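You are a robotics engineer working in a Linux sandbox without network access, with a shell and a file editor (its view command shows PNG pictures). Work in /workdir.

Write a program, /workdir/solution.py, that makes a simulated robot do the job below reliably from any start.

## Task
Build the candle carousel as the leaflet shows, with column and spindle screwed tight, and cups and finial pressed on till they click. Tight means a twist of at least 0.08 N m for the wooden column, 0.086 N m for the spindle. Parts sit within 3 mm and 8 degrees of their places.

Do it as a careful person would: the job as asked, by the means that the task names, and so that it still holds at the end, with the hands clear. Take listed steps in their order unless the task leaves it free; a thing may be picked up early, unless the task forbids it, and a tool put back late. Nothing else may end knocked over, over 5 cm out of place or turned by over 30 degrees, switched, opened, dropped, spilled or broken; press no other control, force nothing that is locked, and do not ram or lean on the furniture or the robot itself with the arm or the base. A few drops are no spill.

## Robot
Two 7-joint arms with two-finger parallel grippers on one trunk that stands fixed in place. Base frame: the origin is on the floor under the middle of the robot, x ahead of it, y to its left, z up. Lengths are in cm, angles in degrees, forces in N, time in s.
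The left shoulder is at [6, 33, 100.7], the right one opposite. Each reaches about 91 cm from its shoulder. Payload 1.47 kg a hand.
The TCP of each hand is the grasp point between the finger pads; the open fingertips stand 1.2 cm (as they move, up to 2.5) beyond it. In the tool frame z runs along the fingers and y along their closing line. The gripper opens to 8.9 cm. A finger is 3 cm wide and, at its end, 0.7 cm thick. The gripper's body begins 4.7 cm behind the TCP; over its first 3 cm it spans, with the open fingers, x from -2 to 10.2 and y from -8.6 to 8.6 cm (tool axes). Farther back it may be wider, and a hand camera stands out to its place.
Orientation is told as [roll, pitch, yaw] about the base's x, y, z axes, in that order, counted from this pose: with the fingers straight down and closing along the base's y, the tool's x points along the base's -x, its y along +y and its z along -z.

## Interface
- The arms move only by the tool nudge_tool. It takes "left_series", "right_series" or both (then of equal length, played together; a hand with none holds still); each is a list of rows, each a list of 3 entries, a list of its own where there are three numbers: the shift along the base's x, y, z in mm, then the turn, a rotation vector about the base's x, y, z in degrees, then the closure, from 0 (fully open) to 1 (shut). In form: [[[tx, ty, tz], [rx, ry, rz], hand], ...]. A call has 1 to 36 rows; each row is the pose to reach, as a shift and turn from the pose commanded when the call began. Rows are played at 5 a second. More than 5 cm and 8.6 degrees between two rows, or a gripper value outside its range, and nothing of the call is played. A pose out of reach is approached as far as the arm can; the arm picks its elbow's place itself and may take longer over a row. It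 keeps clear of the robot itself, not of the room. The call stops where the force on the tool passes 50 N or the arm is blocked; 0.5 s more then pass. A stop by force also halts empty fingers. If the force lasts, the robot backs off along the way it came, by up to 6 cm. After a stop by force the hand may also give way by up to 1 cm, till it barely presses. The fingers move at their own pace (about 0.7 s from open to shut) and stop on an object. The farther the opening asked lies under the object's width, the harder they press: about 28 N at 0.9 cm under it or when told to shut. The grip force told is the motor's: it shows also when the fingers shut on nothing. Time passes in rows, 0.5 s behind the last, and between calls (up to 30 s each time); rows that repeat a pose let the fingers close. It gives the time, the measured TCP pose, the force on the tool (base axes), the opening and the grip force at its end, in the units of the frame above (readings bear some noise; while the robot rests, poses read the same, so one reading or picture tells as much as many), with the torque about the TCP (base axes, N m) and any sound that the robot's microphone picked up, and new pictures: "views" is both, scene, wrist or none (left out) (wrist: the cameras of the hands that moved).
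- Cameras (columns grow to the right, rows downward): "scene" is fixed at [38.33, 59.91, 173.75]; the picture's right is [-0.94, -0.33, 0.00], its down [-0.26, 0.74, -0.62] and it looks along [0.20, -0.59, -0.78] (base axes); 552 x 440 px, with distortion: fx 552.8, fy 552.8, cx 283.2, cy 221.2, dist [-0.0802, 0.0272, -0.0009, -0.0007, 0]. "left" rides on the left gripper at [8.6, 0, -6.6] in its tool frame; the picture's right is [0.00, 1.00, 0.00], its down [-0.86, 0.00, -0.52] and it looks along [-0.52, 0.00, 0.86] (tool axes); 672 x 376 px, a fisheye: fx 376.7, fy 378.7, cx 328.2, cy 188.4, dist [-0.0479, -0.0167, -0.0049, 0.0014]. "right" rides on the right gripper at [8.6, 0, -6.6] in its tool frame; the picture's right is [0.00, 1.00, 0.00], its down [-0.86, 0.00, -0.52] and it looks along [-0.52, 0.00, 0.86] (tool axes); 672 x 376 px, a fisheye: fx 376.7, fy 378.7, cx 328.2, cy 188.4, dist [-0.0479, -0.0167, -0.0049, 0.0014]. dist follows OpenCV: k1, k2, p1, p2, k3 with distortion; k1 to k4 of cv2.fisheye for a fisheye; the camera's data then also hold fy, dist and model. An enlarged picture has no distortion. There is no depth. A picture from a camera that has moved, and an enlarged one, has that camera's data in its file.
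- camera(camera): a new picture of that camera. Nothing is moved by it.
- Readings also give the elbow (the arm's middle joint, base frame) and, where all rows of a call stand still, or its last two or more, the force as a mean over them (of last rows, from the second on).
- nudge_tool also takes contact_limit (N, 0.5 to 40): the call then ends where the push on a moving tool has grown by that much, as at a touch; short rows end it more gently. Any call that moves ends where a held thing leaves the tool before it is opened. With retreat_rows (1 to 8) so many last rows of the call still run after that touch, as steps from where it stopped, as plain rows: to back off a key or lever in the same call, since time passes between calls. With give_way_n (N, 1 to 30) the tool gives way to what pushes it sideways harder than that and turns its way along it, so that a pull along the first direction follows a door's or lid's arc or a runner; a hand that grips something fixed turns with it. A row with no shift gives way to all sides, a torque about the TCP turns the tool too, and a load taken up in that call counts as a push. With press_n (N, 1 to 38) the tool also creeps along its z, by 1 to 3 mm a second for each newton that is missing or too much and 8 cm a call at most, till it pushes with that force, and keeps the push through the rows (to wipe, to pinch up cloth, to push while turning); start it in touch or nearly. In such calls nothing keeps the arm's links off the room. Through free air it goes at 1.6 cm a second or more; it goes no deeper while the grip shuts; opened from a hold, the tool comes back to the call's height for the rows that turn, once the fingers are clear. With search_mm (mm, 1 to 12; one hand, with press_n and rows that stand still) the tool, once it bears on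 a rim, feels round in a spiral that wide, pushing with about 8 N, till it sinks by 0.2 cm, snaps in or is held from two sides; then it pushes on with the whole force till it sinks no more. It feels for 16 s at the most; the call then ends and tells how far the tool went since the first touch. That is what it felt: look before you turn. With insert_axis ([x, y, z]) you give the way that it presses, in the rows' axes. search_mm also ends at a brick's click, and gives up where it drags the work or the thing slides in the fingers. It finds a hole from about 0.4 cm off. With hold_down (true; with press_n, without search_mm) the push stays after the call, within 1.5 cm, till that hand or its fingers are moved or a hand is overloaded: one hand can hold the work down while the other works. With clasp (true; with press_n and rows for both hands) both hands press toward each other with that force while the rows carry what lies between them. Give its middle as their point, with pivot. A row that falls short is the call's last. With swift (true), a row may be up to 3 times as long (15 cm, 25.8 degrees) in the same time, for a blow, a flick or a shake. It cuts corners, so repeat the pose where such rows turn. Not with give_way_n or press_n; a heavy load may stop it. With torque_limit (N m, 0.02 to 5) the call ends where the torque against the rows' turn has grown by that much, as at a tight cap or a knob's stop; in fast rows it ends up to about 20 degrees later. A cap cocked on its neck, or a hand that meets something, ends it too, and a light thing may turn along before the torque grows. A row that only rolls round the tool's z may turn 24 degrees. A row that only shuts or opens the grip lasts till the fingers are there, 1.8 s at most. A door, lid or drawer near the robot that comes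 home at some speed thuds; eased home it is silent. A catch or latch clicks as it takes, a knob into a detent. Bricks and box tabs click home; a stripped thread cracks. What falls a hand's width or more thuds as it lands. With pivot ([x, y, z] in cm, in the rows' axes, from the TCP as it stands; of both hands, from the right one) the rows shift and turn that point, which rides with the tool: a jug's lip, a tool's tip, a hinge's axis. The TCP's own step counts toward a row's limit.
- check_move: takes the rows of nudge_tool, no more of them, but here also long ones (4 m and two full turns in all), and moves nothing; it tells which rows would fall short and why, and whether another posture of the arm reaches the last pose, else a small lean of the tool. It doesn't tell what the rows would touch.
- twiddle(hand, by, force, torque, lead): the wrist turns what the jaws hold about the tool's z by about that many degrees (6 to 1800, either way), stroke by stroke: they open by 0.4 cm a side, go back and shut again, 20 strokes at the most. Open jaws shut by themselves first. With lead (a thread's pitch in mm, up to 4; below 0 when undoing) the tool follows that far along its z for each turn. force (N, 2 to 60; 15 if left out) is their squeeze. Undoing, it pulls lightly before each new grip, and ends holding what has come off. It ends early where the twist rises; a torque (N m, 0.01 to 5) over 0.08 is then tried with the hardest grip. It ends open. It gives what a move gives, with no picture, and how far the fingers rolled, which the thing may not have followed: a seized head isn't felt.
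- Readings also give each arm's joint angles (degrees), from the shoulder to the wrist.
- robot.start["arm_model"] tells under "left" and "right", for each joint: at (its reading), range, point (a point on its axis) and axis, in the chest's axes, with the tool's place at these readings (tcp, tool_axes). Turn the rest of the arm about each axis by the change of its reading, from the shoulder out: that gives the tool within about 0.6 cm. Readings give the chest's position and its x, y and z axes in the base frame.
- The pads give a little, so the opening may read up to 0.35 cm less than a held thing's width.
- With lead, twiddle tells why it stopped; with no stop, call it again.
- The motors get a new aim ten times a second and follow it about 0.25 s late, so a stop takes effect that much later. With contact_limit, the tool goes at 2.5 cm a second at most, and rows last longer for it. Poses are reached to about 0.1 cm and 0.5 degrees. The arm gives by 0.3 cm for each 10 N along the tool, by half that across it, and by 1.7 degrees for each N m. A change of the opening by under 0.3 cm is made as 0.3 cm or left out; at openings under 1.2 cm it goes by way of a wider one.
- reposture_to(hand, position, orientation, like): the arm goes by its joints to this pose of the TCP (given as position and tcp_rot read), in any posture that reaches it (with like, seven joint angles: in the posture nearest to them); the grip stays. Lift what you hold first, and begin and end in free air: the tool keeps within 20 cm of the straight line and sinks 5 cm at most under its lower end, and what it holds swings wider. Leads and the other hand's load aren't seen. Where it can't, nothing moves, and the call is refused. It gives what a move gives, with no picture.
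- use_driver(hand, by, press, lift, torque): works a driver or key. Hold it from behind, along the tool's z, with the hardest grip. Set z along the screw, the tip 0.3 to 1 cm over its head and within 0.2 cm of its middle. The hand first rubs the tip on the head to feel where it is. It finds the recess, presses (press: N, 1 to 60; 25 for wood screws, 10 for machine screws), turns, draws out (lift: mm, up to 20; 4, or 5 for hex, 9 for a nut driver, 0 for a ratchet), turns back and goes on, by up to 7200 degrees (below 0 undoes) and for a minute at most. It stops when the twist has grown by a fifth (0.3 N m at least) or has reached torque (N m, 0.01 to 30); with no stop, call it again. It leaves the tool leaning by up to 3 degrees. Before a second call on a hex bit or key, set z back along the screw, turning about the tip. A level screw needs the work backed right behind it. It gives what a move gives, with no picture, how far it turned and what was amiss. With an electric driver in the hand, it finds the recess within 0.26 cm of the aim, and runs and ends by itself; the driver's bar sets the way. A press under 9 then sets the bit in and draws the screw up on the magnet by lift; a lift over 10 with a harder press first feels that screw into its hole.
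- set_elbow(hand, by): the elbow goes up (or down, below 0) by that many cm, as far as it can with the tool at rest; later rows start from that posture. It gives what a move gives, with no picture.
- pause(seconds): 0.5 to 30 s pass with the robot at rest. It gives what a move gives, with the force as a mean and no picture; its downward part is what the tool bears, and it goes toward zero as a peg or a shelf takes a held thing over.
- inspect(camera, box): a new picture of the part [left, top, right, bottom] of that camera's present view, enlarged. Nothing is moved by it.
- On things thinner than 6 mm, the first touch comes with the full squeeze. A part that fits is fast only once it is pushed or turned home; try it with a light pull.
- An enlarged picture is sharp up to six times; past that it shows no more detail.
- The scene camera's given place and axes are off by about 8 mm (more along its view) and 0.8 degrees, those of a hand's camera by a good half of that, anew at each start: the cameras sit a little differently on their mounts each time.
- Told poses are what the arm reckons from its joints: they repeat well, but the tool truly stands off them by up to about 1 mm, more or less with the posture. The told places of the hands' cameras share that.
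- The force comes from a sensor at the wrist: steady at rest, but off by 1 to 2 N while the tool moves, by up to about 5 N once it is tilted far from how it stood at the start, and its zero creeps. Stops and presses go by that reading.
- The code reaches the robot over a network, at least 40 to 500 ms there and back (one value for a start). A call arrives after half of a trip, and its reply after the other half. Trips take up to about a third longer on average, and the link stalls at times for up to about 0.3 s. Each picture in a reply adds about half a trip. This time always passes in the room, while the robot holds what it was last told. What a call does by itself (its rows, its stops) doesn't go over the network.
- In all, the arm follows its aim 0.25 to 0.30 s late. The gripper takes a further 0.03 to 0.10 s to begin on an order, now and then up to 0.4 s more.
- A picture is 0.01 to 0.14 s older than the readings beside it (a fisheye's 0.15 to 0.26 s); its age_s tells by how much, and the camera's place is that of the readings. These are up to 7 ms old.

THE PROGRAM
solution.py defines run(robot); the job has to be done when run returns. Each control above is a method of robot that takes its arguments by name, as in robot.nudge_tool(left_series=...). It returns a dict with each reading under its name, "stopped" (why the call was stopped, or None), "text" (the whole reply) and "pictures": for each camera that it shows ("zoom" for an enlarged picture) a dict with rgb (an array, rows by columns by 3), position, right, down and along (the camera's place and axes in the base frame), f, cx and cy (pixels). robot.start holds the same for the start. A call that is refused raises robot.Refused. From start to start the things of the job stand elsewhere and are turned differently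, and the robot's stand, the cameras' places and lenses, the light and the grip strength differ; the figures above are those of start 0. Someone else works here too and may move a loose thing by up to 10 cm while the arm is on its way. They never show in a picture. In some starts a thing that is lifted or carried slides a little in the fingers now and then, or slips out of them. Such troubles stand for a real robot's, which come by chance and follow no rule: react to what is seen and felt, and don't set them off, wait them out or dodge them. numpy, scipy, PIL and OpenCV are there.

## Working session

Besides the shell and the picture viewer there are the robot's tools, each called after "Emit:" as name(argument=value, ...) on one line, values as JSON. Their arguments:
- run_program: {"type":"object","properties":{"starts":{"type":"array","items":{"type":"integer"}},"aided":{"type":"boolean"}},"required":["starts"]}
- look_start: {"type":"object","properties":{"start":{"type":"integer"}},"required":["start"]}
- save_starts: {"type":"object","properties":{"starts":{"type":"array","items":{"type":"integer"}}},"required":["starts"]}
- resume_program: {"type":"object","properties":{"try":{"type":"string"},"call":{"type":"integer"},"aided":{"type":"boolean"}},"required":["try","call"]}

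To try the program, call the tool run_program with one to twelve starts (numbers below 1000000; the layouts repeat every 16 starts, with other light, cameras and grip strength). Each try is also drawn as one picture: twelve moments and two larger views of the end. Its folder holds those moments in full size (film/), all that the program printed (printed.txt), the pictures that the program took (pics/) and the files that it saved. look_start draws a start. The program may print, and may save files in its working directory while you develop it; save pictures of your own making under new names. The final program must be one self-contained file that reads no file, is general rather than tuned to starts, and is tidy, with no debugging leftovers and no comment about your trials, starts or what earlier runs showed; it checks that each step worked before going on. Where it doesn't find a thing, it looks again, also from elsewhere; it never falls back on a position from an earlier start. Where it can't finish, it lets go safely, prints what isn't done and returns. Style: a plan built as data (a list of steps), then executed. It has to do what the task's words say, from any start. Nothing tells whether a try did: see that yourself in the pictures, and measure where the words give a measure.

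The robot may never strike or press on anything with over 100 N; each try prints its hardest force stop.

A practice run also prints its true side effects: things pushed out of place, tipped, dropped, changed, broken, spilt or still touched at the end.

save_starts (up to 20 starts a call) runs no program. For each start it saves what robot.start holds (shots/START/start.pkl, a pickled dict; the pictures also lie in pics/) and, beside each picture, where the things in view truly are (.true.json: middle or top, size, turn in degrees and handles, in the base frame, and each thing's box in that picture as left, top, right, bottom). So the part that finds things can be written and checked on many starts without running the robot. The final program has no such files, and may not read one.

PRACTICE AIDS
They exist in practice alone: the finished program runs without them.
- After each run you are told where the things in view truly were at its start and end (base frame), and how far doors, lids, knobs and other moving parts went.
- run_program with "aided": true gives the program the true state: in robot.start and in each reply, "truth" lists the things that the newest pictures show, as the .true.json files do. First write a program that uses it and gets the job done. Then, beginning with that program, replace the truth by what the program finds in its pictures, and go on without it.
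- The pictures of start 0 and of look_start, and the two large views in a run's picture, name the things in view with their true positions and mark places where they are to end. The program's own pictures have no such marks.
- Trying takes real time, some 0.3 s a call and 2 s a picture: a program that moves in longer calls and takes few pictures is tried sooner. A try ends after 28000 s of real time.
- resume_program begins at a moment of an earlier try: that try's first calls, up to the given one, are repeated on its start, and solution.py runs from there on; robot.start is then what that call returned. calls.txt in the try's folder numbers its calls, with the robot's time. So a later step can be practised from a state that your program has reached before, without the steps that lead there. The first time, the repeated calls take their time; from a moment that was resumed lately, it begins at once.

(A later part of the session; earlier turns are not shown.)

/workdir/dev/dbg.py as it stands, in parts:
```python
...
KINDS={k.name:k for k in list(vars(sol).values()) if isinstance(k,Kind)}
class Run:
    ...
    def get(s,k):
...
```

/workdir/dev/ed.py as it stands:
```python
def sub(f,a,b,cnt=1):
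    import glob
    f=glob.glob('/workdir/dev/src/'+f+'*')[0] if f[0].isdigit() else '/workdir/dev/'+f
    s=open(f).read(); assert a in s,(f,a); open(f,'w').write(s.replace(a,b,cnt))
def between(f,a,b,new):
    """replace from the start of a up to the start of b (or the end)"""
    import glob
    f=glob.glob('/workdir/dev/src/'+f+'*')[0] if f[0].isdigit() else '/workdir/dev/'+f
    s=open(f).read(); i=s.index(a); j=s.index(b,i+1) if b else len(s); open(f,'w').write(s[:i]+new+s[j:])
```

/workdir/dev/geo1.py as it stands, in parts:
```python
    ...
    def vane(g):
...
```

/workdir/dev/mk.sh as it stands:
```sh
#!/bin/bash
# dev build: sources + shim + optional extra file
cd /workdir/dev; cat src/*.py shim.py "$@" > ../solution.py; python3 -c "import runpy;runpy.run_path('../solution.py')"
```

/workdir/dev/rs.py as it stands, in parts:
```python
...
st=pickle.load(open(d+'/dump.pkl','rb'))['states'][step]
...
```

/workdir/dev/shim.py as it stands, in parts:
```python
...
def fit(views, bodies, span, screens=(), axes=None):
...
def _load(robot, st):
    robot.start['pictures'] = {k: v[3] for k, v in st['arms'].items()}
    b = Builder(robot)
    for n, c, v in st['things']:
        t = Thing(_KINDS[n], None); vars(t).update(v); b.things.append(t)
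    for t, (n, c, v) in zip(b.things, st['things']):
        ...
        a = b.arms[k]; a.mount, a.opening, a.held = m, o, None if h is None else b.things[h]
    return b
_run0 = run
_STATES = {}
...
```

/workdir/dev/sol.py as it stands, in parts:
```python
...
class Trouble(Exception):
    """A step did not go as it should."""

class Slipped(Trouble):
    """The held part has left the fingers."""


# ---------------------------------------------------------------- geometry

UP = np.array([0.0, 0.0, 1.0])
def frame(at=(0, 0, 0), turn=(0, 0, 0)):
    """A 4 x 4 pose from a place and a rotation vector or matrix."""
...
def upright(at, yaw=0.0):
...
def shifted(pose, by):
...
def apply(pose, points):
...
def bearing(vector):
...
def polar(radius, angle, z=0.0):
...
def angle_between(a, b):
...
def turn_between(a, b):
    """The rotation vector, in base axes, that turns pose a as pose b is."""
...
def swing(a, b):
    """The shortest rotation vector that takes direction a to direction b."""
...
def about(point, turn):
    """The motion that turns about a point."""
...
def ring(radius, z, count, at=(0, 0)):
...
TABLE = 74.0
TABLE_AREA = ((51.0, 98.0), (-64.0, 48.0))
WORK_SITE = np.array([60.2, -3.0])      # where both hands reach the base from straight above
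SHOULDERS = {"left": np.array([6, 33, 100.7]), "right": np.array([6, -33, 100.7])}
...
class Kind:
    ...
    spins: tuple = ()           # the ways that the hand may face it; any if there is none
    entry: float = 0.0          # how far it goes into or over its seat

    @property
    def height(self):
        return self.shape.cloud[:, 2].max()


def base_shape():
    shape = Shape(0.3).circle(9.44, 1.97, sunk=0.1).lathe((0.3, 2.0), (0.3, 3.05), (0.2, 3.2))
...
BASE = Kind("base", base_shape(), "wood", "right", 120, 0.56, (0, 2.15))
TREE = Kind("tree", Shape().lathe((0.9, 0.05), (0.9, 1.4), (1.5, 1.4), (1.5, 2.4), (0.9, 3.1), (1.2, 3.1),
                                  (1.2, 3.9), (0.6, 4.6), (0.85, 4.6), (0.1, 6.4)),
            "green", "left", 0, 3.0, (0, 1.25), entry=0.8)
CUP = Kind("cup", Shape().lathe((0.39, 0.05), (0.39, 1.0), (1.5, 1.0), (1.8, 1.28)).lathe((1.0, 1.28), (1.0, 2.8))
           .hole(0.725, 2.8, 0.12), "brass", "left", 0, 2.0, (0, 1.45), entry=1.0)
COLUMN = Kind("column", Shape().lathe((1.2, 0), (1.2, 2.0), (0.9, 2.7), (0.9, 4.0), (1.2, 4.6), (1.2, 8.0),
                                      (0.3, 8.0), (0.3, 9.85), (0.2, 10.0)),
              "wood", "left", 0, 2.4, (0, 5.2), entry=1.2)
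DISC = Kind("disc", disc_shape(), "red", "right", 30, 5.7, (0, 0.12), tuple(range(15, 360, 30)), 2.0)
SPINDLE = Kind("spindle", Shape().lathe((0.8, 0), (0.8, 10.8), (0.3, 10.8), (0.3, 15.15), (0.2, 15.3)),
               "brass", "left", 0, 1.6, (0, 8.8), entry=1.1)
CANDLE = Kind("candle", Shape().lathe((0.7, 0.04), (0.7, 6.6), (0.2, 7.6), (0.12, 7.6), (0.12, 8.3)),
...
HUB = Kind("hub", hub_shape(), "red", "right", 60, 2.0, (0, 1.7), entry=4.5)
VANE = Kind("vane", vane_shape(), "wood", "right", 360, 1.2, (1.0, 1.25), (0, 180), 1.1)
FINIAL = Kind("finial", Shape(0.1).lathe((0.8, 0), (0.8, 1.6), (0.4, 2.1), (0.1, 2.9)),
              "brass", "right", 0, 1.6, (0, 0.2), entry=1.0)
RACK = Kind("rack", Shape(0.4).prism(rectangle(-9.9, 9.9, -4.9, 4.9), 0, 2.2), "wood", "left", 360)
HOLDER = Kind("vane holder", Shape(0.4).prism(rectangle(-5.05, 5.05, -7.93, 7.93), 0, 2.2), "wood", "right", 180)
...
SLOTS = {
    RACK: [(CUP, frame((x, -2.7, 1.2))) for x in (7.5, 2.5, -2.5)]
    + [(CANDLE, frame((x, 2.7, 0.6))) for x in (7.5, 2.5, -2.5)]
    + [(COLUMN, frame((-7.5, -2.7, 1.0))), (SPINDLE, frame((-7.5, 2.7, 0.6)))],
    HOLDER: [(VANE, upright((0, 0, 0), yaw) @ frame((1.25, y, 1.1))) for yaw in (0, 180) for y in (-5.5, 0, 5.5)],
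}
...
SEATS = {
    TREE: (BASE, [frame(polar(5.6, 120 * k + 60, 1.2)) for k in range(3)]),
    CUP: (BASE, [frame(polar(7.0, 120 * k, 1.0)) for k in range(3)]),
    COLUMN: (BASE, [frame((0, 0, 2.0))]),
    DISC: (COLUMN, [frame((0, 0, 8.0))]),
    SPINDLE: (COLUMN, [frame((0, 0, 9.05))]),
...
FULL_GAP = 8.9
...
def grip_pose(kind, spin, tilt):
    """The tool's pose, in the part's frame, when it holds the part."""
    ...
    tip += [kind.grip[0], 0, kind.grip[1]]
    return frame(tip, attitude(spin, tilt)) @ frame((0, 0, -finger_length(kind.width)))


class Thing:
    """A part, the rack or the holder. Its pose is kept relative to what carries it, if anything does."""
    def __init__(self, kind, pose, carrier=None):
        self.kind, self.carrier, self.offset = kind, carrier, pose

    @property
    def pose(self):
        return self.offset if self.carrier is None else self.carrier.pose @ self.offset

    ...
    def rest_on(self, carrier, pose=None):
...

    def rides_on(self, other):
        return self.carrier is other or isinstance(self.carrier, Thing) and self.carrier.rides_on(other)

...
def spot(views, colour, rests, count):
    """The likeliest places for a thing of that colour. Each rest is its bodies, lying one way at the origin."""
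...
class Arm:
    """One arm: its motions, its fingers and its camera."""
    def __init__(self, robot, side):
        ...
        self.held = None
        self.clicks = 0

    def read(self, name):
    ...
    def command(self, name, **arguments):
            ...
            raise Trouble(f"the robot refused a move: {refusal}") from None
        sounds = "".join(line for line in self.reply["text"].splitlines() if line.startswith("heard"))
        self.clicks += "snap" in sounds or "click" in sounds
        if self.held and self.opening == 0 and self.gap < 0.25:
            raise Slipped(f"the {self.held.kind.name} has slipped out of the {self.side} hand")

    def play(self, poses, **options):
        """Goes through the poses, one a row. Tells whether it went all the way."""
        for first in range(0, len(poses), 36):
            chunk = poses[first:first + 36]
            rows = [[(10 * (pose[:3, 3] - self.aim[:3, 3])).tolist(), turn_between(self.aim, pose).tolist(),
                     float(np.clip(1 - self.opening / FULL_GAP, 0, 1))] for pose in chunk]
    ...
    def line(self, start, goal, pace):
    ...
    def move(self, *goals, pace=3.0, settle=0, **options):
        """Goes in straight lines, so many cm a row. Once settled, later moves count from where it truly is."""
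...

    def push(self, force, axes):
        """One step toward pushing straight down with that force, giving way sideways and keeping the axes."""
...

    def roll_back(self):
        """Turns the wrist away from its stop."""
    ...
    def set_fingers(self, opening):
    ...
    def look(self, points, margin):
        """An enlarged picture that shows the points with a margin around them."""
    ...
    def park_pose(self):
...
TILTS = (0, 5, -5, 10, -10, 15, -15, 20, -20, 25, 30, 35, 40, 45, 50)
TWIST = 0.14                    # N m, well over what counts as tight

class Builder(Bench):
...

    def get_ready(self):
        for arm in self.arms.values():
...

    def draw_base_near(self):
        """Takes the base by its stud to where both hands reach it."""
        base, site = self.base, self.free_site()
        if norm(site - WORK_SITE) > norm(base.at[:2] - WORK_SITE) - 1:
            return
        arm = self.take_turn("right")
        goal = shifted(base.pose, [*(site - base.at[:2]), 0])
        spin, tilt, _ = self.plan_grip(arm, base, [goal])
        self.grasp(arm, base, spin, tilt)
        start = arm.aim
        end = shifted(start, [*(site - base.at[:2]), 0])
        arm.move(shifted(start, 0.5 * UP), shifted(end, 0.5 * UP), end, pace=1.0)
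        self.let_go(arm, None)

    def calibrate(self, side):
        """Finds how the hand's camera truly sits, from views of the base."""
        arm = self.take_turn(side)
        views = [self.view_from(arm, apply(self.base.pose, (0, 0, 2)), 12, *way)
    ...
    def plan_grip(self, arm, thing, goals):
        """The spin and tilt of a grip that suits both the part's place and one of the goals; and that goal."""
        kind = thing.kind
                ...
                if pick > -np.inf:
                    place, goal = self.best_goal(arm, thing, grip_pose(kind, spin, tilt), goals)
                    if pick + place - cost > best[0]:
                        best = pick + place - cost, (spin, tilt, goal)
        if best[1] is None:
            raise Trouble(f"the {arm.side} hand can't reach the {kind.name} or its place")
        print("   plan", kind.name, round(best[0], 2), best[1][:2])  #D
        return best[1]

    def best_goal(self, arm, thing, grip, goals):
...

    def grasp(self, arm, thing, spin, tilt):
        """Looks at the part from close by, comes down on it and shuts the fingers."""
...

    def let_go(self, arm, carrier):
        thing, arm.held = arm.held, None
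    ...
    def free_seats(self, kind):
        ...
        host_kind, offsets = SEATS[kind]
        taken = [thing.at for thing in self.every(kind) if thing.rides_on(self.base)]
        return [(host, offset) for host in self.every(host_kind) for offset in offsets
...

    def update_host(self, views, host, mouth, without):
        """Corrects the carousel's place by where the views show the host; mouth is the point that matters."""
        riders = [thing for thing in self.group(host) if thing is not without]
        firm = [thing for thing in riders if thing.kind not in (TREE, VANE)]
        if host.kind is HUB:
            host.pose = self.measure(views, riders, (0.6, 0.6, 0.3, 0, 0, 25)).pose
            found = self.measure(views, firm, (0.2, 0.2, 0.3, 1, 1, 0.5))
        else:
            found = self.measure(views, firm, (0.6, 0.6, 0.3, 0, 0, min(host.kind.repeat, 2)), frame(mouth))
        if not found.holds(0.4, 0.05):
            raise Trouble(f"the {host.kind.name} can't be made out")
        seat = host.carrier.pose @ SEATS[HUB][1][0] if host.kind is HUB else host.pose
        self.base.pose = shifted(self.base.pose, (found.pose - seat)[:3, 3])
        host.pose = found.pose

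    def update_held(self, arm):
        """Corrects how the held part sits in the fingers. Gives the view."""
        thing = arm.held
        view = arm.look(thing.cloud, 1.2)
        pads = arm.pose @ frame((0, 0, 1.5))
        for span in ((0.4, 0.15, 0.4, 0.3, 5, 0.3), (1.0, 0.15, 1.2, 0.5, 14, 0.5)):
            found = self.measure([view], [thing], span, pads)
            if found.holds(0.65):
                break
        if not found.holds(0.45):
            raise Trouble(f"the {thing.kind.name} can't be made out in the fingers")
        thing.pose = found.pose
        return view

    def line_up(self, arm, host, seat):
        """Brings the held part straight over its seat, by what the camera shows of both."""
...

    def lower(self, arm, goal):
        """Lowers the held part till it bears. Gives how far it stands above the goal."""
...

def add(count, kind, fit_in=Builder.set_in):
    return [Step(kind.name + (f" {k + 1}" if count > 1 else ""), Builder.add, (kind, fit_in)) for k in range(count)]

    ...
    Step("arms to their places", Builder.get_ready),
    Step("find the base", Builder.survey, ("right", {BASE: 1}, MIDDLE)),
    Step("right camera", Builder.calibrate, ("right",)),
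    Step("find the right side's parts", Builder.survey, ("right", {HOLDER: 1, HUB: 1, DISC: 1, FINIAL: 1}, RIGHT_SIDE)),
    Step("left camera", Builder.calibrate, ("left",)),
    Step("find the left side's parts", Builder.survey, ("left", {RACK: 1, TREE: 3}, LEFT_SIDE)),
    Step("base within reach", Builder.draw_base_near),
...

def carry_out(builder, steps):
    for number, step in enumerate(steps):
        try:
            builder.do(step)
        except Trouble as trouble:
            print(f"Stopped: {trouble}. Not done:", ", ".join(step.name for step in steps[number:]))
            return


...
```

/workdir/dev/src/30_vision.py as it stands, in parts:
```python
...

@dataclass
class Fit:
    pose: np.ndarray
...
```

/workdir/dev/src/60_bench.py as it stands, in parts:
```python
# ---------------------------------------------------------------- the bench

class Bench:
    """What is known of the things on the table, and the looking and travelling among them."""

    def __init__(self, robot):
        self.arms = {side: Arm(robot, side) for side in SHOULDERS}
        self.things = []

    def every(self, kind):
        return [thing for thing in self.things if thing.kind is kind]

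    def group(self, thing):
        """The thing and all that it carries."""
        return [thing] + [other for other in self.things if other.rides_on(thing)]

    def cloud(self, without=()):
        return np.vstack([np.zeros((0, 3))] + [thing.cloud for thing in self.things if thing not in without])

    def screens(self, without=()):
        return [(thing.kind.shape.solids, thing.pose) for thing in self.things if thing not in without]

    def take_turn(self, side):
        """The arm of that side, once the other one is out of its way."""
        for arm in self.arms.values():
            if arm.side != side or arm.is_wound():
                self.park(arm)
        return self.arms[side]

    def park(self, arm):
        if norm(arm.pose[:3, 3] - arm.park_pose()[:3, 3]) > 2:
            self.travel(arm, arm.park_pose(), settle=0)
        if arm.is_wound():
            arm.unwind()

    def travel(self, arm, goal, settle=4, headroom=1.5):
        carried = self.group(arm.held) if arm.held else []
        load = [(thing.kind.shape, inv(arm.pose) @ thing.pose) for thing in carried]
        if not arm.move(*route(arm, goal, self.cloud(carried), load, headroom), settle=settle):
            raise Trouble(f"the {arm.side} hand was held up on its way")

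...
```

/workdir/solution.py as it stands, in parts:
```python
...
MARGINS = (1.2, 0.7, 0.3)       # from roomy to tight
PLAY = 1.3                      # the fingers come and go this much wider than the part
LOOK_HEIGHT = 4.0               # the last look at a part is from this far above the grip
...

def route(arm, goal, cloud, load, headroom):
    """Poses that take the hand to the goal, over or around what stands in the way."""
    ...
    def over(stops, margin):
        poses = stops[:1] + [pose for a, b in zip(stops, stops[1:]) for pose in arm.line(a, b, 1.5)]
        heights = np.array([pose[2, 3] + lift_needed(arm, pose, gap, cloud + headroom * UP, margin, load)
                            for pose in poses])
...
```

```bash
cd /workdir/dev && cat > t.py <<'E'
from ed import *
sub('10','''class Slipped(Trouble):
    """The held part has left the fingers."""


''','')
sub('20','''    entry: float = 0.0          # how far it goes into or over its seat
''','''    entry: float = 0.0          # how far it goes into or over its seat
    proud: tuple = (-0.6, 0.35)  # how far it may stand above its seat when it is in but not yet fastened
''')
sub('20','"left", 0, 2.0, (0, 1.45), entry=1.0)','"left", 0, 2.0, (0, 1.45), entry=1.0, proud=(-0.6, 0.72))')
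sub('20','(0, 5.2), entry=1.2)','(0, 5.2), entry=1.2, proud=(0.1, 0.7))')
sub('20','(0, 8.8), entry=1.1)','(0, 8.8), entry=1.1, proud=(0.25, 0.88))')
sub('20','(0, 0.2), entry=1.0)','(0, 0.2), entry=1.0, proud=(-0.6, 0.6))')
sub('20','TABLE_AREA = ((51.0, 98.0), (-64.0, 48.0))','TABLE_AREA = ((50.0, 104.0), (-70.0, 54.0))')
sub('20','''        self.kind, self.carrier, self.offset = kind, carrier, pose
''','''        self.kind, self.carrier, self.offset = kind, carrier, pose
        self.astray = carrier is None   # it has to be looked for
        self.fast = False               # it has clicked or come tight
        self.fitted = False             # it has been seen in its seat
''')
sub('20','''    def rides_on(self, other):
''','''    @property
    def root(self):
        return self.carrier.root if isinstance(self.carrier, Thing) else self

    def rides_on(self, other):
''')
between('40','        sounds = ','    def play','''        sounds = "".join(line for line in self.reply["text"].splitlines() if line.startswith("heard"))
        if self.held and ("snap" in sounds or "click" in sounds):
            self.held.fast = True
        if self.held and self.opening == 0 and (self.gap < 0.25 or "held thing" in str(self.reply["stopped"])):
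            thing, self.held = self.held, None
            thing.rest_on(None)
            thing.astray = True
            raise Trouble(f"the {thing.kind.name} has slipped out of the {self.side} hand")

''')
sub('40','        self.clicks = 0\n','')
between('40','    def push','    def roll_back','''    def push(self, force, twist=0):
        """One step toward pushing the held part straight down with that force, giving way sideways."""
        felt = self.read("wrist_force")
        out = self.pose[:3, 3] - self.shoulder
        sag = polar((7 - out[2]) / norm(out[:2]), bearing(out), 1)
        shift = 0.08 * (felt[2] - force) * sag + 0.018 * felt * [1, 1, 0]
        turn = np.clip(swing(self.held.pose[:3, 2], UP), -1.5, 1.5) + twist * UP
        pivot = self.held.at + (self.aim - self.pose)[:3, 3]
        shares = [*np.linspace(0, 1, 3 + int(abs(twist) / 6))[1:], 1, 1]
        self.play([shifted(about(pivot, share * turn) @ self.aim, min(2 * share, 1) * shift) for share in shares])

    def ease_off(self):
        for _ in range(5):
            if self.read("wrist_force")[2] > 3:
                self.push(max(self.read("wrist_force")[2] - 15, 0))
        self.aim = self.pose

''')
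open('src/60_bench.py','w').write('''# ---------------------------------------------------------------- the bench

class Bench:
    """What is known of the things on the table, and the looking and travelling among them."""

    def __init__(self, robot):
        self.arms = {side: Arm(robot, side) for side in SHOULDERS}
        self.things = []
        for kind in (BASE, HOLDER, HUB, DISC, FINIAL, RACK, TREE, TREE, TREE):
            thing = Thing(kind, np.eye(4))
            self.things += [thing] + [Thing(part, slot, thing) for part, slot in SLOTS.get(kind, ())]
        self.base = self.things[0]

    def every(self, kind):
        return [thing for thing in self.things if thing.kind is kind]

    def group(self, thing):
        """The thing and all that it carries."""
        return [thing] + [other for other in self.things if other.rides_on(thing)]

    def known(self, without=()):
        return [thing for thing in self.things if not thing.root.astray and thing not in without]

    def cloud(self, without=()):
        return np.vstack([np.zeros((0, 3))] + [thing.cloud for thing in self.known(without)])

    def screens(self, without=()):
        return [(thing.kind.shape.solids, thing.pose) for thing in self.known(without)]

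    # Getting about

    def take_turn(self, side):
        """The arm of that side, once the other one is out of its way."""
        for arm in self.arms.values():
            if arm.side != side or arm.is_wound():
                self.park(arm)
        return self.arms[side]

    def park(self, arm):
        if norm(arm.pose[:3, 3] - arm.park_pose()[:3, 3]) > 2:
            self.travel(arm, arm.park_pose(), settle=0)
        if arm.is_wound():
            arm.unwind()

    def travel(self, arm, goal, settle=4):
        """Takes the hand to the goal, high enough to clear a loose part that someone has shifted."""
        carried = self.group(arm.held) if arm.held else []
        load = [(thing.kind.shape, inv(arm.pose) @ thing.pose) for thing in carried]
        clouds = [self.cloud(carried)]
        for thing in self.things:
            if thing.root.astray or thing.carrier is None and thing.kind in SEATS:
                top = min(thing.cloud[:, 2].max(), np.inf if thing.carrier else TABLE + thing.kind.height)
                clouds += [ring(radius, top - 1.5, 3 * radius + 1, thing.at) for radius in range(0, 13, 2)]
        if not arm.move(*route(arm, goal, np.vstack(clouds), load), settle=settle):
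            raise Trouble(f"the {arm.side} hand was held up on its way")

    # Finding things

    def measure(self, views, things, span, axes=None):
        """Fits things, as one body, to the views."""
        return fit(views, [thing.body for thing in things], span, self.screens(things), axes)

    def view_from(self, arm, point, margin, distance=36, turn=0, tilt=20):
        arm.opening = 0 if arm.held else FULL_GAP
        for back in range(0, 20, 4):
            pose = arm.viewpoint(np.asarray(point, float), distance + back, turn, tilt)
            load = [(arm.held.kind.shape, arm.held.offset)] if arm.held else []
            if lift_needed(arm, pose, FULL_GAP, self.cloud([arm.held]), 2.5, load) <= 0:
                self.travel(arm, pose, settle=5)
                return arm.look([point], margin)
        raise Trouble(f"the {arm.side} camera finds no room")

    def detect(self, views, thing, count):
        """Poses of such a thing standing free on the table: those that two views show, and those that one does."""
        kind, screens, cloud = thing.kind, self.screens(), self.cloud()
        riders = [(rider.kind.shape, inv(thing.pose) @ rider.pose) for rider in self.group(thing)]
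        rests = [[(shape, upright(TABLE * UP, yaw) @ at) for shape, at in riders]
                 for yaw in (np.arange(0, kind.repeat, 10) if kind in SLOTS else [0])]
        slack = 2.0 if kind is BASE else 0.4
        least = 0.3 if kind is FINIAL else 0.45
        sure, unsure = [], []
        for bodies in spot(views, kind.colour, rests, count + 8):
            at = bodies[0][1][:3, 3]
            if (norm(cloud - at - UP, axis=1) < 1.5).any():
                continue
            near = sorted(views, key=lambda view: norm(view.project(at) - view.size / 2))[:2]
            first = fit(near[:1], bodies, (1.5, 1.5, slack, 0, 0, 8 if kind in SLOTS else kind.repeat / 2), screens)
            if not first.holds(least + 0.07, 0.3) or abs(first.pose[2, 3] - TABLE) > 1.5 * slack:
                continue
            bodies = [(shape, first.pose @ inv(bodies[0][1]) @ pose) for shape, pose in bodies]
            second = fit(near[1:], bodies, (slack, slack, 0.1, 0, 0, min(kind.repeat, 2)), screens)
            print("   detect", kind.name, first.pose[:3, 3].round(2), (second.pose - first.pose)[:3, 3].round(2), round(first.quality, 2), round(first.seen, 2), round(second.quality, 2), round(second.seen, 2))  #D
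            if second.seen < 0.1:
                unsure.append(first.pose)
            elif second.quality > least and norm((first.pose - second.pose)[:, 3]) < 1.5 * slack:
                sure.append(first)
        poses = []
        for found in sorted(sure, key=lambda found: -found.quality):
            if all(norm((found.pose - pose)[:, 3]) > 2 for pose in poses):
                poses.append(found.pose)
        return poses[:count], unsure

    def survey(self, side, kinds, lookouts):
        """Looks over the table, from more places if need be, for the things of these kinds that are astray."""
        def strays(*kinds):
            return [thing for thing in self.things if thing.astray and thing.kind in kinds]

        arm = self.take_turn(side)
        lookouts, views = list(lookouts), []
        while strays(*kinds) and lookouts and len(views) < 8:
            views.append(self.view_from(arm, (*lookouts.pop(0), TABLE), 23))
            for things in filter(None, map(strays, kinds)) if len(views) > 1 else ():
                poses, unsure = self.detect(views, things[0], len(things))
                for thing, pose in zip(things, poses):
                    thing.pose, thing.astray = shifted(pose, (TABLE - pose[2, 3]) * UP), False
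                if len(poses) < len(things):
                    lookouts[:0] = [pose[:2, 3] for pose in unsure[:1]]
        if strays(*kinds):
            raise Trouble("not found: " + ", ".join(thing.kind.name for thing in strays(*kinds)))

    def seek(self, thing):
        """Looks for a thing all round the place where it was last."""
        if thing.root.astray:
            around = [thing.root.at[:2] + way for way in ((0, -5), (0, 5), (8, 0), (-6, -14), (-6, 14))]
            self.survey(thing.kind.hand, [thing.root.kind], around)


''')
between('70','    @property\n    def base','    def get_ready','')
between('70','    def draw_base_near','    def calibrate','''    def draw_base_near(self):
        """Takes the base by its stud to where both hands reach it."""
        base = self.base
        for _ in range(3):
            self.seek(base)
            site = self.free_site()
            if norm(site - WORK_SITE) > norm(base.at[:2] - WORK_SITE) - 1:
                return
            arm = self.take_turn("right")
            if not arm.held:
                self.grasp(arm, base, self.plan_grip(arm, base, [shifted(base.pose, [*(site - base.at[:2]), 0])]))
            start = shifted(arm.aim, min(0.0, TABLE + 0.2 - base.at[2]) * UP)
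            end = shifted(start, [*(site - base.at[:2]), 0])
            arm.move(shifted(start, 0.5 * UP), shifted(end, 0.5 * UP), end, pace=1.0)
            self.let_go(arm, None)

''')
sub('70','"""The spin and tilt of a grip that suits both the part\'s place and one of the goals; and that goal."""','"""The tool\'s pose on the part that suits both the part\'s place and one of the goals."""')
sub('70','place, goal = self.best_goal','place, _ = self.best_goal')
sub('70','(spin, tilt, goal)\n','(spin, tilt)\n')
sub('70','        return best[1]\n','        return grip_pose(kind, *best[1])\n')
between('70','    def grasp','    def let_go','''    def grasp(self, arm, thing, grip):
        """Looks at the part from close by, comes down on it and shuts the fingers."""
        kind = thing.kind

        def missed(how):
            thing.root.astray = True
            return Trouble(f"the {kind.name} {how}")

        arm.opening = min(kind.width + 2.5, FULL_GAP)
        self.travel(arm, shifted(thing.pose @ grip, LOOK_HEIGHT * UP))
        view = arm.look(thing.cloud, 1.5)
        lean = 2.0 if thing.carrier else 0.0
        found = self.measure([view], self.group(thing), (0.8, 0.8, 0.4, lean, lean, min(kind.repeat, 5)))
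        if not found.holds(0.45):
            raise missed("is not where it was")
        thing.pose = found.pose
        goal = thing.pose @ grip
        arm.opening = kind.width + PLAY
        arm.move(shifted(goal, LOOK_HEIGHT * UP))
        if arm.move(goal, pace=0.5, contact_limit=6) or arm.pose[2, 3] < goal[2, 3] + 0.3:
            arm.set_fingers(0)
        if abs(arm.gap - kind.width) > 0.3:
            arm.set_fingers(kind.width + PLAY)
            arm.move(shifted(goal, LOOK_HEIGHT * UP), pace=1.0, settle=2)
            raise missed("did not come between the fingers")
        arm.held = thing
        thing.rest_on(arm, arm.pose @ inv(grip))

''')
sub('70','if thing.rides_on(self.base)]','if thing.fitted]')
between('70','    def update_host','    def line_up','''    def update_host(self, views, host, mouth, without):
        """Corrects the carousel's place by where the views show the host; mouth is the point that matters."""
        riders = [thing for thing in self.group(host) if thing is not without]
        firm = [thing for thing in riders if thing.kind not in (TREE, VANE)]
        spin = {BASE: 3, COLUMN: 15, HUB: 25}.get(host.kind, 0)
        for span in (0.6, 2.0):
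            found = self.measure(views, riders if host.kind is HUB else firm, (span, span, 0.3, 0, 0, spin),
                                 frame(mouth if host is self.base else host.at))
            if host.kind is HUB:
                screens = self.screens(riders) + [(VANE.shape.solids, found.pose @ vane.offset) for vane in riders[1:]]
                found = fit(views, [(HUB.shape, found.pose)], (0.2, 0.2, 0.3, 1, 1, 0.5), screens)
            if found.holds(0.45, 0.05):
                break
        else:
            raise Trouble(f"the {host.kind.name} can't be made out")
        seat = host.carrier.pose @ SEATS[HUB][1][0] if host.kind is HUB else host.pose
        self.base.pose = shifted(self.base.pose, (found.pose - seat)[:3, 3])
        host.pose = found.pose

    def update_held(self, arm):
        """Corrects how the held part sits in the fingers. Gives the view."""
        thing = arm.held
        view = arm.look(thing.cloud, 1.4)
        found = self.measure([view], [thing], (1.2, 0.15, 1.8, 0.5, 15, 0.5), arm.pose @ frame((0, 0, 1.5)))
        if not found.holds(0.5):
            raise Trouble(f"the {thing.kind.name} can't be made out in the fingers")
        thing.pose = found.pose
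        return view

''')
between('70','    def lower','@dataclass\nclass Step','''    def set_in(self, arm, goal):
        """Lowers the held part into its seat, coaxing it where it catches on the rim."""
        thing, (low, high) = arm.held, arm.held.kind.proud
        twist = 2 if thing.kind is VANE else 18
        arm.move(shifted(goal, -0.4 * UP) @ inv(thing.offset), pace=0.2, contact_limit=3)
        print("   lo", (thing.at - goal[:3, 3]))  #D
        for coax, *arguments in ((arm.push, 4, twist), (arm.push, 6, -2 * twist), (arm.push, 7, twist),
                                 (self.update_held, arm), (arm.feel_in, 3)):
            if thing.at[2] - goal[2, 3] > high:
                coax(*arguments)
                print("  ", coax.__name__[:4], round(thing.at[2] - goal[2, 3], 2))  #D
        arm.ease_off()
        if not low < thing.at[2] - goal[2, 3] < high + 0.05:
            arm.move(shifted(arm.aim, (thing.kind.entry + 1) * UP), pace=0.6, settle=2)
            raise Trouble(f"the {thing.kind.name} did not go in")

    def press_home(self, arm):
        """Pushes harder and harder, with a little twisting, till the click is heard."""
        for step, force in enumerate((7, 12, 17, 21, 25, 28, 31, 34, 36, 36)):
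            clicked = arm.held.fast
            arm.push(force, 10 * (-1) ** step)
            if clicked:
                break
        arm.ease_off()
        print("   pressed", force)  #D

    def screw_tight(self, arm):
        thing, pose = arm.held, arm.held.pose
        straight = upright(thing.at) @ grip_pose(thing.kind, bearing(arm.pose[:3, 0]), 0)
        if norm(turn_between(arm.pose, straight)) > 1.5 or norm((straight - arm.pose)[:3, 3] * [1, 1, 0.3]) > 0.15:
            arm.set_fingers(thing.kind.width + PLAY)
            arm.move(straight, pace=0.5, settle=4)
            arm.move(straight)
            thing.pose = pose
            arm.set_fingers(0)
        arm.opening = thing.kind.width + PLAY
        for _ in range(4):
            arm.command("twiddle", hand=arm.side, by=1800, lead=1.0, torque=TWIST)
            if "rose to the torque" in arm.reply["text"]:
                thing.fast = True
                break
        arm.roll_back()

    def check(self, arm, thing, seat):
        """Makes sure by a new picture that the part, let go, stands in its seat."""
        kind, host = thing.kind, thing.carrier
        view = arm.look(thing.cloud, 5 if host is self.base else 3)
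        found = self.measure([view], [thing], (0.6, 0.6, 1.2, 7, 7, min(kind.repeat, 15)))
        if not found.holds(0.5):
            thing.rest_on(None)
            thing.astray = True
            raise Trouble(f"the {kind.name} is not in its seat")
        thing.pose = found.pose
        self.update_host([view], host, thing.at, thing)
        thing.pose = found.pose
        off, lean = (thing.offset - seat)[:3, 3], angle_between(thing.offset[:3, 2], UP)
        print("   ck", off, round(lean, 1), round(found.quality, 2))  #D
        if norm(off[:2]) > 0.45 or abs(off[2]) > 0.45 or lean > 7:
            raise Trouble(f"the {kind.name} does not sit right")

    def add(self, kind, fasten):
        """Takes a part to a free seat, sets it in, fastens it if it has to be, and checks it."""
        thing = next(thing for thing in self.every(kind) if not thing.fitted)
        self.seek(self.base)
        self.seek(thing)
        arm = self.take_turn(kind.hand)
        host, seat = self.free_seats(kind)[0]
        begun = fasten and not arm.held and norm(thing.at - (host.pose @ seat)[:3, 3]) < kind.proud[1] + 0.1
        if not arm.held:
            self.grasp(arm, thing, self.plan_grip(arm, thing, [thing.pose] if begun else self.goals(kind, host, seat)))
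            if not begun:
                arm.move(shifted(arm.aim, 2.5 * UP), pace=0.6)
        if not begun:
            seat = inv(host.pose) @ self.best_goal(arm, thing, inv(thing.offset), self.goals(kind, host, seat))[1]
            self.line_up(arm, host, seat)
            thing.fast = False
            self.set_in(arm, host.pose @ seat)
        if fasten:
            fasten(self, arm)
        self.let_go(arm, host)
        self.check(arm, thing, seat)
        if fasten and not thing.fast:
            raise Trouble(f"the {kind.name} is not fast yet")
        droop = frame(turn=(0, 2.7 if kind is VANE else 0, 0))
        thing.offset, thing.fitted = upright(seat[:3, 3], bearing(thing.offset[:3, 0])) @ droop, True

    def do(self, step):
        """Does a step, trying anew from where things stand when it goes wrong. Tells whether it worked."""
        for _ in range(ATTEMPTS):
            try:
                step.action(self, *step.arguments)
                return True
            except Trouble as trouble:
                print(f"{step.name}: {trouble}")
        return False


''')
sub('70','TWIST = 0.14','ATTEMPTS = 5\nTWIST = 0.14')
sub('70','fit_in=Builder.set_in','fasten=None'); sub('70','(kind, fit_in)','(kind, fasten)')
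sub('70','{BASE: 1}','[BASE]'); sub('70','{HOLDER: 1, HUB: 1, DISC: 1, FINIAL: 1}','[HOLDER, HUB, DISC, FINIAL]'); sub('70','{RACK: 1, TREE: 3}','[RACK, TREE]')
between('70','def carry_out','def run','''def carry_out(builder, steps):
    for number, step in enumerate(steps):
        if not builder.do(step):
            print("Not done:", ", ".join(step.name for step in steps[number:]))
            return


''')
sub('shim.py',"    b = Builder(robot)\n","    b = Builder(robot); b.things = []\n")
sub('shim.py',"vars(t).update(v); b.things.append(t)","t.astray = False; vars(t).update(v); b.things.append(t)")
sub('shim.py',"    return b\n","""    b.base = b.things[0]
    for t, (n, c, v) in zip(b.things, st['things']):
        if 'fitted' not in v: t.fitted = t.rides_on(b.base)
    return b
""")
E
python3 t.py; python3 rs.py 016_start6 12 19
```

```text
try 016_start6 call 125
```

Emit:
resume_program(try="016_start6", call=125, aided=true)

```text
start 6: the program crashed; ended at 304 s after 3 calls; force stops 0; side effects: none; picture: runs/017_start6/film.png
truly, at the start (base frame, cm): carousel base middle [73.6, -8.4, 75.6], turned -89.0 degrees; slim candle middle [75.8, 13.8, 78.4], turned -77.0 degrees; wooden tree middle [54.9, 2.7, 77.2], turned -71.0 degrees; slim candle middle [74.7, 18.7, 78.4], turned -77.0 degrees; wooden tree middle [61.5, 7.7, 77.2], turned -91.0 degrees; slim candle middle [73.6, 23.6, 78.4], turned -77.0 degrees; wooden tree middle [59.7, 17.7, 77.2], turned -93.0 degrees; scalloped disc middle [77.9, -37.6, 74.4], turned -79.0 degrees; vane hub middle [78.2, -25.5, 75.7], turned -78.0 degrees; vane middle [55.5, -41.8, 76.6], turned -91.0 degrees; vane middle [61.0, -41.9, 76.6], turned -91.0 degrees; vane middle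 [66.5, -42.0, 76.6], turned -91.0 degrees; vane middle [55.7, -30.2, 76.6], turned 89.0 degrees; vane middle [61.2, -30.3, 76.6], turned 89.0 degrees; vane middle [66.7, -30.4, 76.6], turned 89.0 degrees; candle cup middle [70.5, 12.7, 76.6], turned -77.0 degrees
truly, at the end (base frame, cm): carousel base middle [60.0, -2.9, 75.6], turned -88.0 degrees; slim candle middle [75.8, 13.8, 78.4], turned -77.0 degrees; wooden tree middle [62.7, 2.0, 78.4], turned -53.0 degrees; slim candle middle [74.7, 18.7, 78.4], turned -77.0 degrees; wooden tree middle [63.0, -7.7, 78.4], turned -103.0 degrees; slim candle middle [73.6, 23.6, 78.4], turned -77.0 degrees; wooden tree middle [54.5, -3.1, 78.4], turned -119.0 degrees; scalloped disc middle [77.9, -37.6, 74.4], turned -79.0 degrees; vane hub middle [78.2, -25.5, 75.7], turned -78.0 degrees; vane middle [55.5, -41.8, 76.6], turned -91.0 degrees; vane middle [61.0, -41.9, 76.6], turned -91.0 degrees; vane middle [66.5, -42.0, 76.6], turned -91.0 degrees; vane middle [55.7, -30.2, 76.6], turned 89.0 degrees; vane middle [61.2, -30.3, 76.6], turned 89.0 degrees; vane middle [66.7, -30.4, 76.6], turned 89.0 degrees; candle cup middle [67.0, -2.6, 76.4], turned -179.0 degrees
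                                                                                                                                                                                                                                                                                                                                                                                                                                                                                                                                                                                                                                                                                                                                                                                                                                                                                                                                                                                                                                                                                                   
Traceback (most recent call last):
  File "solution.py", line 1463, in run
    _main(spy) if '_main' in globals() else _run0(spy)
    ~~~~~^^^^^
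  File "solution.py", line 1473, in _main
    carry_out(b,PLAN[12:20])
    ~~~~~~~~~^^^^^^^^^^^^^^^
  File "solution.py", line 1372, in carry_out
    if not builder.do(step):
           ~~~~~~~~~~^^^^^^
  File "solution.py", line 1460, in do
    return do0(s, step)
  File "solution.py", line 1330, in do
    step.action(self, *step.arguments)
    ~~~~~~~~~~~^^^^^^^^^^^^^^^^^^^^^^^
  File "solution.py", line 1309, in add
    self.grasp(arm, thing, self.plan_grip(arm, thing, [thing.pose] if begun else self.goals(kind, host, seat)))
    ~~~~~~~~~~^^^^^^^^^^^^^^^^^^^^^^^^^^^^^^^^^^^^^^^^^^^^^^^^^^^^^^^^^^^^^^^^^^^^^^^^^^^^^^^^^^^^^^^^^^^^^^^^^
  File "solution.py", line 1155, in grasp
    self.travel(arm, shifted(thing.pose @ grip, LOOK_HEIGHT * UP))
    ~~~~~~~~~~~^^^^^^^^^^^^^^^^^^^^^^^^^^^^^^^^^^^^^^^^^^^^^^^^^^^
  File "solution.py", line 978, in travel
    if not arm.move(*route(arm, goal, np.vstack(clouds), load), settle=settle):
                     ~~~~~^^^^^^^^^^^^^^^^^^^^^^^^^^^^^^^^^^^^
TypeError: route() missing 1 required positional argument: 'headroom'
```

```bash
cd /workdir && ./sm '017_*'; ./lg 017_start6 ' lo ' 125 | sed '/ ck /,$d'
```

```text
##### 017_start6
12 cup 2 #125: 3.88 (315,10)
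== end real 5 cpu 2 pics 0
```

```bash
cd /workdir/dev && cat > t.py <<'E'
from ed import *
sub('50','def route(arm, goal, cloud, load, headroom):','def route(arm, goal, cloud, load):')
sub('50','cloud + headroom * UP','cloud + HEADROOM * UP')
sub('50','PLAY = 1.3 ','HEADROOM = 1.5                  # a part may slide down in the fingers on its way\nPLAY = 1.3 ')
sub('60','top - 1.5','top - HEADROOM')
E
python3 t.py; python3 rs.py 016_start6 12 19; python3 -m pyflakes ../solution.py 2>&1 | head -5
```

```text
try 016_start6 call 125
python3.13: No module named pyflakes
```

Emit:
resume_program(try="016_start6", call=125, aided=true)

```text
start 6: the program ran to its end; ended at 936 s after 189 calls; force stops 0; side effects: none; picture: runs/018_start6/film.png
truly, at the start (base frame, cm): carousel base middle [73.6, -8.4, 75.6], turned -89.0 degrees; slim candle middle [75.8, 13.8, 78.4], turned -77.0 degrees; wooden tree middle [54.9, 2.7, 77.2], turned -71.0 degrees; slim candle middle [74.7, 18.7, 78.4], turned -77.0 degrees; wooden tree middle [61.5, 7.7, 77.2], turned -91.0 degrees; slim candle middle [73.6, 23.6, 78.4], turned -77.0 degrees; wooden tree middle [59.7, 17.7, 77.2], turned -93.0 degrees; scalloped disc middle [77.9, -37.6, 74.4], turned -79.0 degrees; vane hub middle [78.2, -25.5, 75.7], turned -78.0 degrees; vane middle [55.5, -41.8, 76.6], turned -91.0 degrees; vane middle [61.0, -41.9, 76.6], turned -91.0 degrees; vane middle [66.5, -42.0, 76.6], turned -91.0 degrees; vane middle [55.7, -30.2, 76.6], turned 89.0 degrees; vane middle [61.2, -30.3, 76.6], turned 89.0 degrees; vane middle [66.7, -30.4, 76.6], turned 89.0 degrees; candle cup middle [70.5, 12.7, 76.6], turned -77.0 degrees
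truly, at the end (base frame, cm): carousel base middle [59.4, -1.9, 75.6], turned -89.0 degrees; slim candle middle [66.4, -1.8, 80.1], turned -176.0 degrees; wooden tree middle [62.1, 3.0, 78.4], turned -54.0 degrees; slim candle middle [55.9, 4.1, 80.1], turned -146.0 degrees; wooden tree middle [62.3, -6.7, 78.4], turned -103.0 degrees; slim candle middle [56.0, -8.0, 80.1], turned 152.0 degrees; wooden tree middle [53.8, -2.0, 78.4], turned -120.0 degrees; scalloped disc middle [59.3, -1.9, 84.5], turned -21.0 degrees; vane hub middle [78.2, -25.5, 75.7], turned -78.0 degrees; vane middle [55.5, -41.8, 76.6], turned -91.0 degrees; vane middle [61.0, -41.9, 76.6], turned -91.0 degrees; vane middle [66.5, -42.0, 76.6], turned -91.0 degrees; vane middle [55.7, -30.2, 76.6], turned 89.0 degrees; vane middle [61.2, -30.3, 76.6], turned 89.0 degrees; vane middle [66.7, -30.4, 76.6], turned 89.0 degrees; candle cup middle [66.4, -1.8, 76.4], turned -180.0 degrees
```

```bash
cd /workdir && ./sm '018_*' | cut -c1-400; ./lg 018_start6 ' lo ' 125 | sed '/ ck /,$d'
```

```text
##### 018_start6
12 cup 2 #125: 3.88 (315,10) lo [0.05 0.02 1.05] push 0.98 push 0.79 push 0.65 pressed 36 ck [0.06 0.03 0.66] 6.1 0.96 cup 2: the cup does not sit right 4.8 (300,0) <snap> pressed 21 ck [0.06 0.05 0.07] 1.0 0.93
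13 cup 3 #171: 3.51 (150,0) lo [0.06 -0.11 0.84] push 0.8 push 0.8 push 0.8 upda 0.82 feel 0.29 <snap> pressed 21 ck [-0.35 0.21 -0.21] 0.6 0.96
14 column #197: 4.8 (75,0) lo [-0.02 -0.11 0.34] tw1029 ck [-0.02 -0.01 0.04] 0.8 0.87
15 disc #214: 4.35 (315,10) lo [0.07 0.02 1.77] push 1.64 push 1.28 push 0.83 upda 0.77 feel -0.16 ck [0.13 -0.03 -0.19] 0.9 0.89
16 spindle #236: 4.8 (75,0) lo [0.01 -0.11 0.7] tw1070 tw1080 tw10 ck [-0.05 0.06 -0.07] 1.1 0.96
17 candle 1 #256: 3.29 (75,30) lo [-0.03 -0.07 0.22] ck [0.03 0.05 0.08] 0.2 0.93
18 candle 2 #271: 4.45 (60,5) lo [-0.04 -0.06 1.25] push 1.28 push 0.92 push 0.5 upda 0.49 feel -0.06 ck [0.02 0.08 -0.09] 0.6 0.92
19 candle 3 #292: 4.38 (135,-5) lo [-0.02 -0.04 1.29] push 1.02 push 0.58 push 0.05 ck [0.06 -0.05 0.06] 1.0 0.9
== end real 635 cpu 16 pics 37
 lo [0.05 0.02 1.05]
 #138 nudge left_se=7 t 328.4 [56.26,3.09,79.96] [0.3,9.3,172.0] F [2.2,-0.9,3.0] T [0.0,-0.18,0.01] g 2.01 q [19,30,14,109,-
 push 0.98
 #139 nudge left_se=10 t 331.1 [56.21,3.14,79.77] [-0.3,8.9,136.0] F [1.8,-0.7,3.3] T [-0.02,-0.18,0.02] g 2.01 q [8,32,24,10
 push 0.79
 #140 nudge left_se=7 t 333.1 [56.17,3.11,79.63] [0.1,8.8,154.0] F [0.8,-0.3,6.6] T [0.02,-0.13,0.01] g 2.01 q [13,31,19,109,
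 push 0.65
 #141 nudge left_se=4 t 335.4 [56.24,3.11,79.73] [0.0,8.5,154.0] F [-1.5,1.1,-2.0] T [0.08,-0.02,0.01] g 2.01 q [13,31,19,109
 #142 nudge left_se=5 t 337.1 [56.18,3.09,79.73] [0.1,9.6,163.9] F [-0.3,0.7,5.6] T [0.04,-0.04,0.01] g 2.01 q [17,30,15,110,
 #143 nudge left_se=5 t 338.7 [56.21,3.14,79.7] [0.3,9.6,154.1] F [0.2,0.6,11.4] T [0.04,-0.11,0.02] g 2.01 q [13,30,18,110,-
 #144 nudge left_se=5 t 340.4 [56.13,3.08,79.55] [0.0,9.4,163.8] F [1.3,-0.7,14.2] T [-0.05,-0.14,-0.01] g 1.98 q [17,30,15,1
 #145 nudge left_se=5 t 342.0 [56.14,3.12,79.41] [-0.2,9.0,154.1] F [1.0,0.0,20.4] T [-0.01,-0.12,0.01] g 2.01 q [14,31,18,11
 #146 nudge left_se=5 t 343.7 [56.12,3.1,79.38] [0.2,9.2,164.1] F [0.9,-0.4,23.8] T [0.0,-0.17,-0.01] g 2.01 q [17,30,15,110,
 #147 nudge left_se=5 t 345.4 [56.15,3.13,79.34] [-0.1,9.1,154.1] F [1.0,0.1,27.8] T [0.0,-0.14,0.03] g 2.01 q [14,31,18,110,
 #148 nudge left_se=5 t 347.0 [56.15,3.11,79.29] [0.3,9.1,164.0] F [1.8,-0.5,30.1] T [-0.02,-0.13,-0.05] g 1.98 q [17,31,15,1
 #149 nudge left_se=5 t 348.7 [56.15,3.1,79.26] [-0.4,9.1,154.0] F [-0.1,0.4,35.0] T [0.02,-0.03,0.02] g 1.98 q [15,31,18,110
 #150 nudge left_se=5 t 350.3 [56.18,3.12,79.22] [0.5,9.0,163.8] F [1.0,0.4,35.9] T [0.05,-0.08,-0.04] g 1.98 q [17,31,15,110
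 #151 nudge left_se=5 t 352.0 [56.19,3.1,79.2] [-0.3,8.8,154.2] F [-0.6,0.4,36.2] T [0.05,-0.06,0.05] g 1.98 q [15,31,17,109,
 #152 nudge left_se=4 t 353.5 [56.23,3.08,79.2] [-0.3,8.0,154.2] F [0.9,-0.1,19.9] T [-0.01,-0.14,0.01] g 1.98 q [15,32,18,10
 #153 nudge left_se=4 t 354.9 [56.26,3.1,79.22] [0.2,7.7,154.3] F [0.3,-0.3,4.9] T [0.02,-0.05,0.01] g 1.98 q [14,32,18,108,-
 #154 nudge left_se=4 t 356.4 [56.22,3.11,79.23] [0.1,8.4,154.0] F [2.0,-2.2,1.7] T [-0.03,-0.02,0.0] g 1.98 q [14,31,18,109,
 pressed 36
 #155 nudge left_se=2 t 357.7 [56.04,3.29,79.1] [0.1,8.4,154.1] F [-0.5,-0.1,2.2] T [0.0,-0.03,0.01] g 3.31 q [14,31,18,110,-
 #156 nudge left_se=8 t 360.7 [56.07,3.3,82.95] [0.1,8.4,154.1] F [-0.3,-0.4,0.2] T [0.03,-0.06,0.0] g 3.31 q [13,27,19,109,-
 fit3 v[3] cup [56.43 2.97 75.58] d [0.19 -0.07 0.42] [4.4 -4.3 -0.] q 0.96 seen 1.00 
 fit4 v[3] base [60.27 -2.87 73.91] d [0.05 -0.04 0.02] [0. -0. 0.1] q 0.90 seen 0.10 TRUE dxy [0.18 0.03] z [74.0,77.2] yaw 
```

```bash
cd /workdir/dev && cat > acc.py <<'E'
from dbg import *
import collections
N={'base': 'carousel base', 'tree': 'wooden tree', 'cup': 'candle cup', 'column': 'carousel column', 'disc': 'scalloped disc', 'spindle': 'spindle', 'candle': 'slim candle', 'hub': 'vane hub', 'vane': 'vane', 'finial': 'finial'}
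def true(r,vid,name,pose):
    L=r.d['truth'].get(vid) or []; L=L.get('things',[]) if isinstance(L,dict) else L
    L=[t for t in L if t['name'].endswith(N[name]) and 'centre' in t]
    if not L: return np.full(3,np.nan)
    c=KINDS[name].shape.cloud; mid=apply(pose,(c.max(0)+c.min(0))/2)
    t=min(L,key=lambda t:norm(t['centre']-mid))
    return mid-t['centre'] if norm(mid-t['centre'])<2 else np.full(3,np.nan)
def cases(pat):
    for d in sorted(glob.glob('/workdir/runs/'+pat)):
        r=Run(d.split('/')[-1])
        for k,f in enumerate(r.d['fits'][:-1]):
            if abs(f['span'][1]-.15)<1e-6 and len(r.d['fits'][k+1]['views'])==2 and abs(r.d['fits'][k-1]['span'][0]-.8)<1e-6: yield r,k
if __name__=='__main__':
    np.set_printoptions(precision=2)
    R=collections.defaultdict(list)
    for r,k in cases(sys.argv[1]):
        F=r.d['fits']; n=F[k]['bodies'][0][0]; h=F[k+1]['bodies'][0][0]
        views,b,sp,sc,ax=r.get(k); H=upright((0,0,0),bearing(ax[:3,0]))[:3,:3]
        v0=r.view(*F[k-1]['views'][0]); H0=upright((0,0,0),bearing(v0.tool[:3,0]))[:3,:3]
        e0=true(r,F[k-1]['views'][0][0],n,F[k-1]['out'][0])@H0
        g=fit(views,b,(1.2,.15,1.8,.5,15,.5),sc,ax)
        e1=true(r,F[k]['views'][0][0],n,g.pose)@H
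        e2=true(r,F[k+1]['views'][0][0],h,F[k+1]['out'][0])@H
        R[n].append(np.r_[e0,e1,e2,e1-e2])
    for n,v in R.items():
        v=np.array(v); print(n,np.isfinite(v).sum(0)[::3]); print('  mean',*np.nanmean(v,0).reshape(4,3)); print('  std ',*np.nanstd(v,0).reshape(4,3))
E
python3 -W ignore acc.py '01[36]_*'
```

```text
tree [39 39 39 39]
  mean [ 0.   -0.01  0.04] [ 0.   -0.03  0.06] [ 0.   -0.02  0.01] [-0.   -0.01  0.05]
  std  [0.06 0.05 0.06] [0.07 0.06 0.05] [0.09 0.07 0.07] [0.07 0.08 0.04]
cup [13 13 39 13]
  mean [ 0.01 -0.01  0.11] [ 0.1  -0.02  0.17] [ 0.02 -0.01  0.02] [0.03 0.03 0.19]
  std  [0.07 0.07 0.06] [0.07 0.04 0.08] [0.08 0.07 0.08] [0.04 0.04 0.07]
column [ 0  0 13  0]
  mean [nan nan nan] [nan nan nan] [-0.01  0.01  0.04] [nan nan nan]
  std  [nan nan nan] [nan nan nan] [0.05 0.06 0.06] [nan nan nan]
disc [10 10  0  0]
  mean [-0.03  0.08 -0.1 ] [-0.01  0.05 -0.14] [nan nan nan] [nan nan nan]
  std  [0.07 0.09 0.04] [0.07 0.08 0.04] [nan nan nan] [nan nan nan]
spindle [0 0 0 0]
  mean [nan nan nan] [nan nan nan] [nan nan nan] [nan nan nan]
  std  [nan nan nan] [nan nan nan] [nan nan nan] [nan nan nan]
candle [18 18  6  6]
  mean [-0.02 -0.06  0.38] [-0.04 -0.05  0.4 ] [-0.01 -0.03  0.1 ] [ 0.05 -0.01  0.41]
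  std  [0.08 0.07 0.04] [0.08 0.07 0.1 ] [0.03 0.06 0.03] [0.04 0.03 0.06]
hub [5 5 0 0]
  mean [ 0.05 -0.   -0.1 ] [ 0.04  0.01 -0.05] [nan nan nan] [nan nan nan]
  std  [0.04 0.08 0.04] [0.06 0.07 0.05] [nan nan nan] [nan nan nan]
vane [36 36 36 36]
  mean [ 0.06 -0.01 -0.05] [ 0.03  0.01 -0.03] [-0.01  0.   -0.09] [0.04 0.   0.06]
  std  [0.11 0.07 0.06] [0.08 0.09 0.07] [0.07 0.09 0.06] [0.06 0.08 0.07]
finial [0 0 0 0]
  mean [nan nan nan] [nan nan nan] [nan nan nan] [nan nan nan]
  std  [nan nan nan] [nan nan nan] [nan nan nan] [nan nan nan]
```

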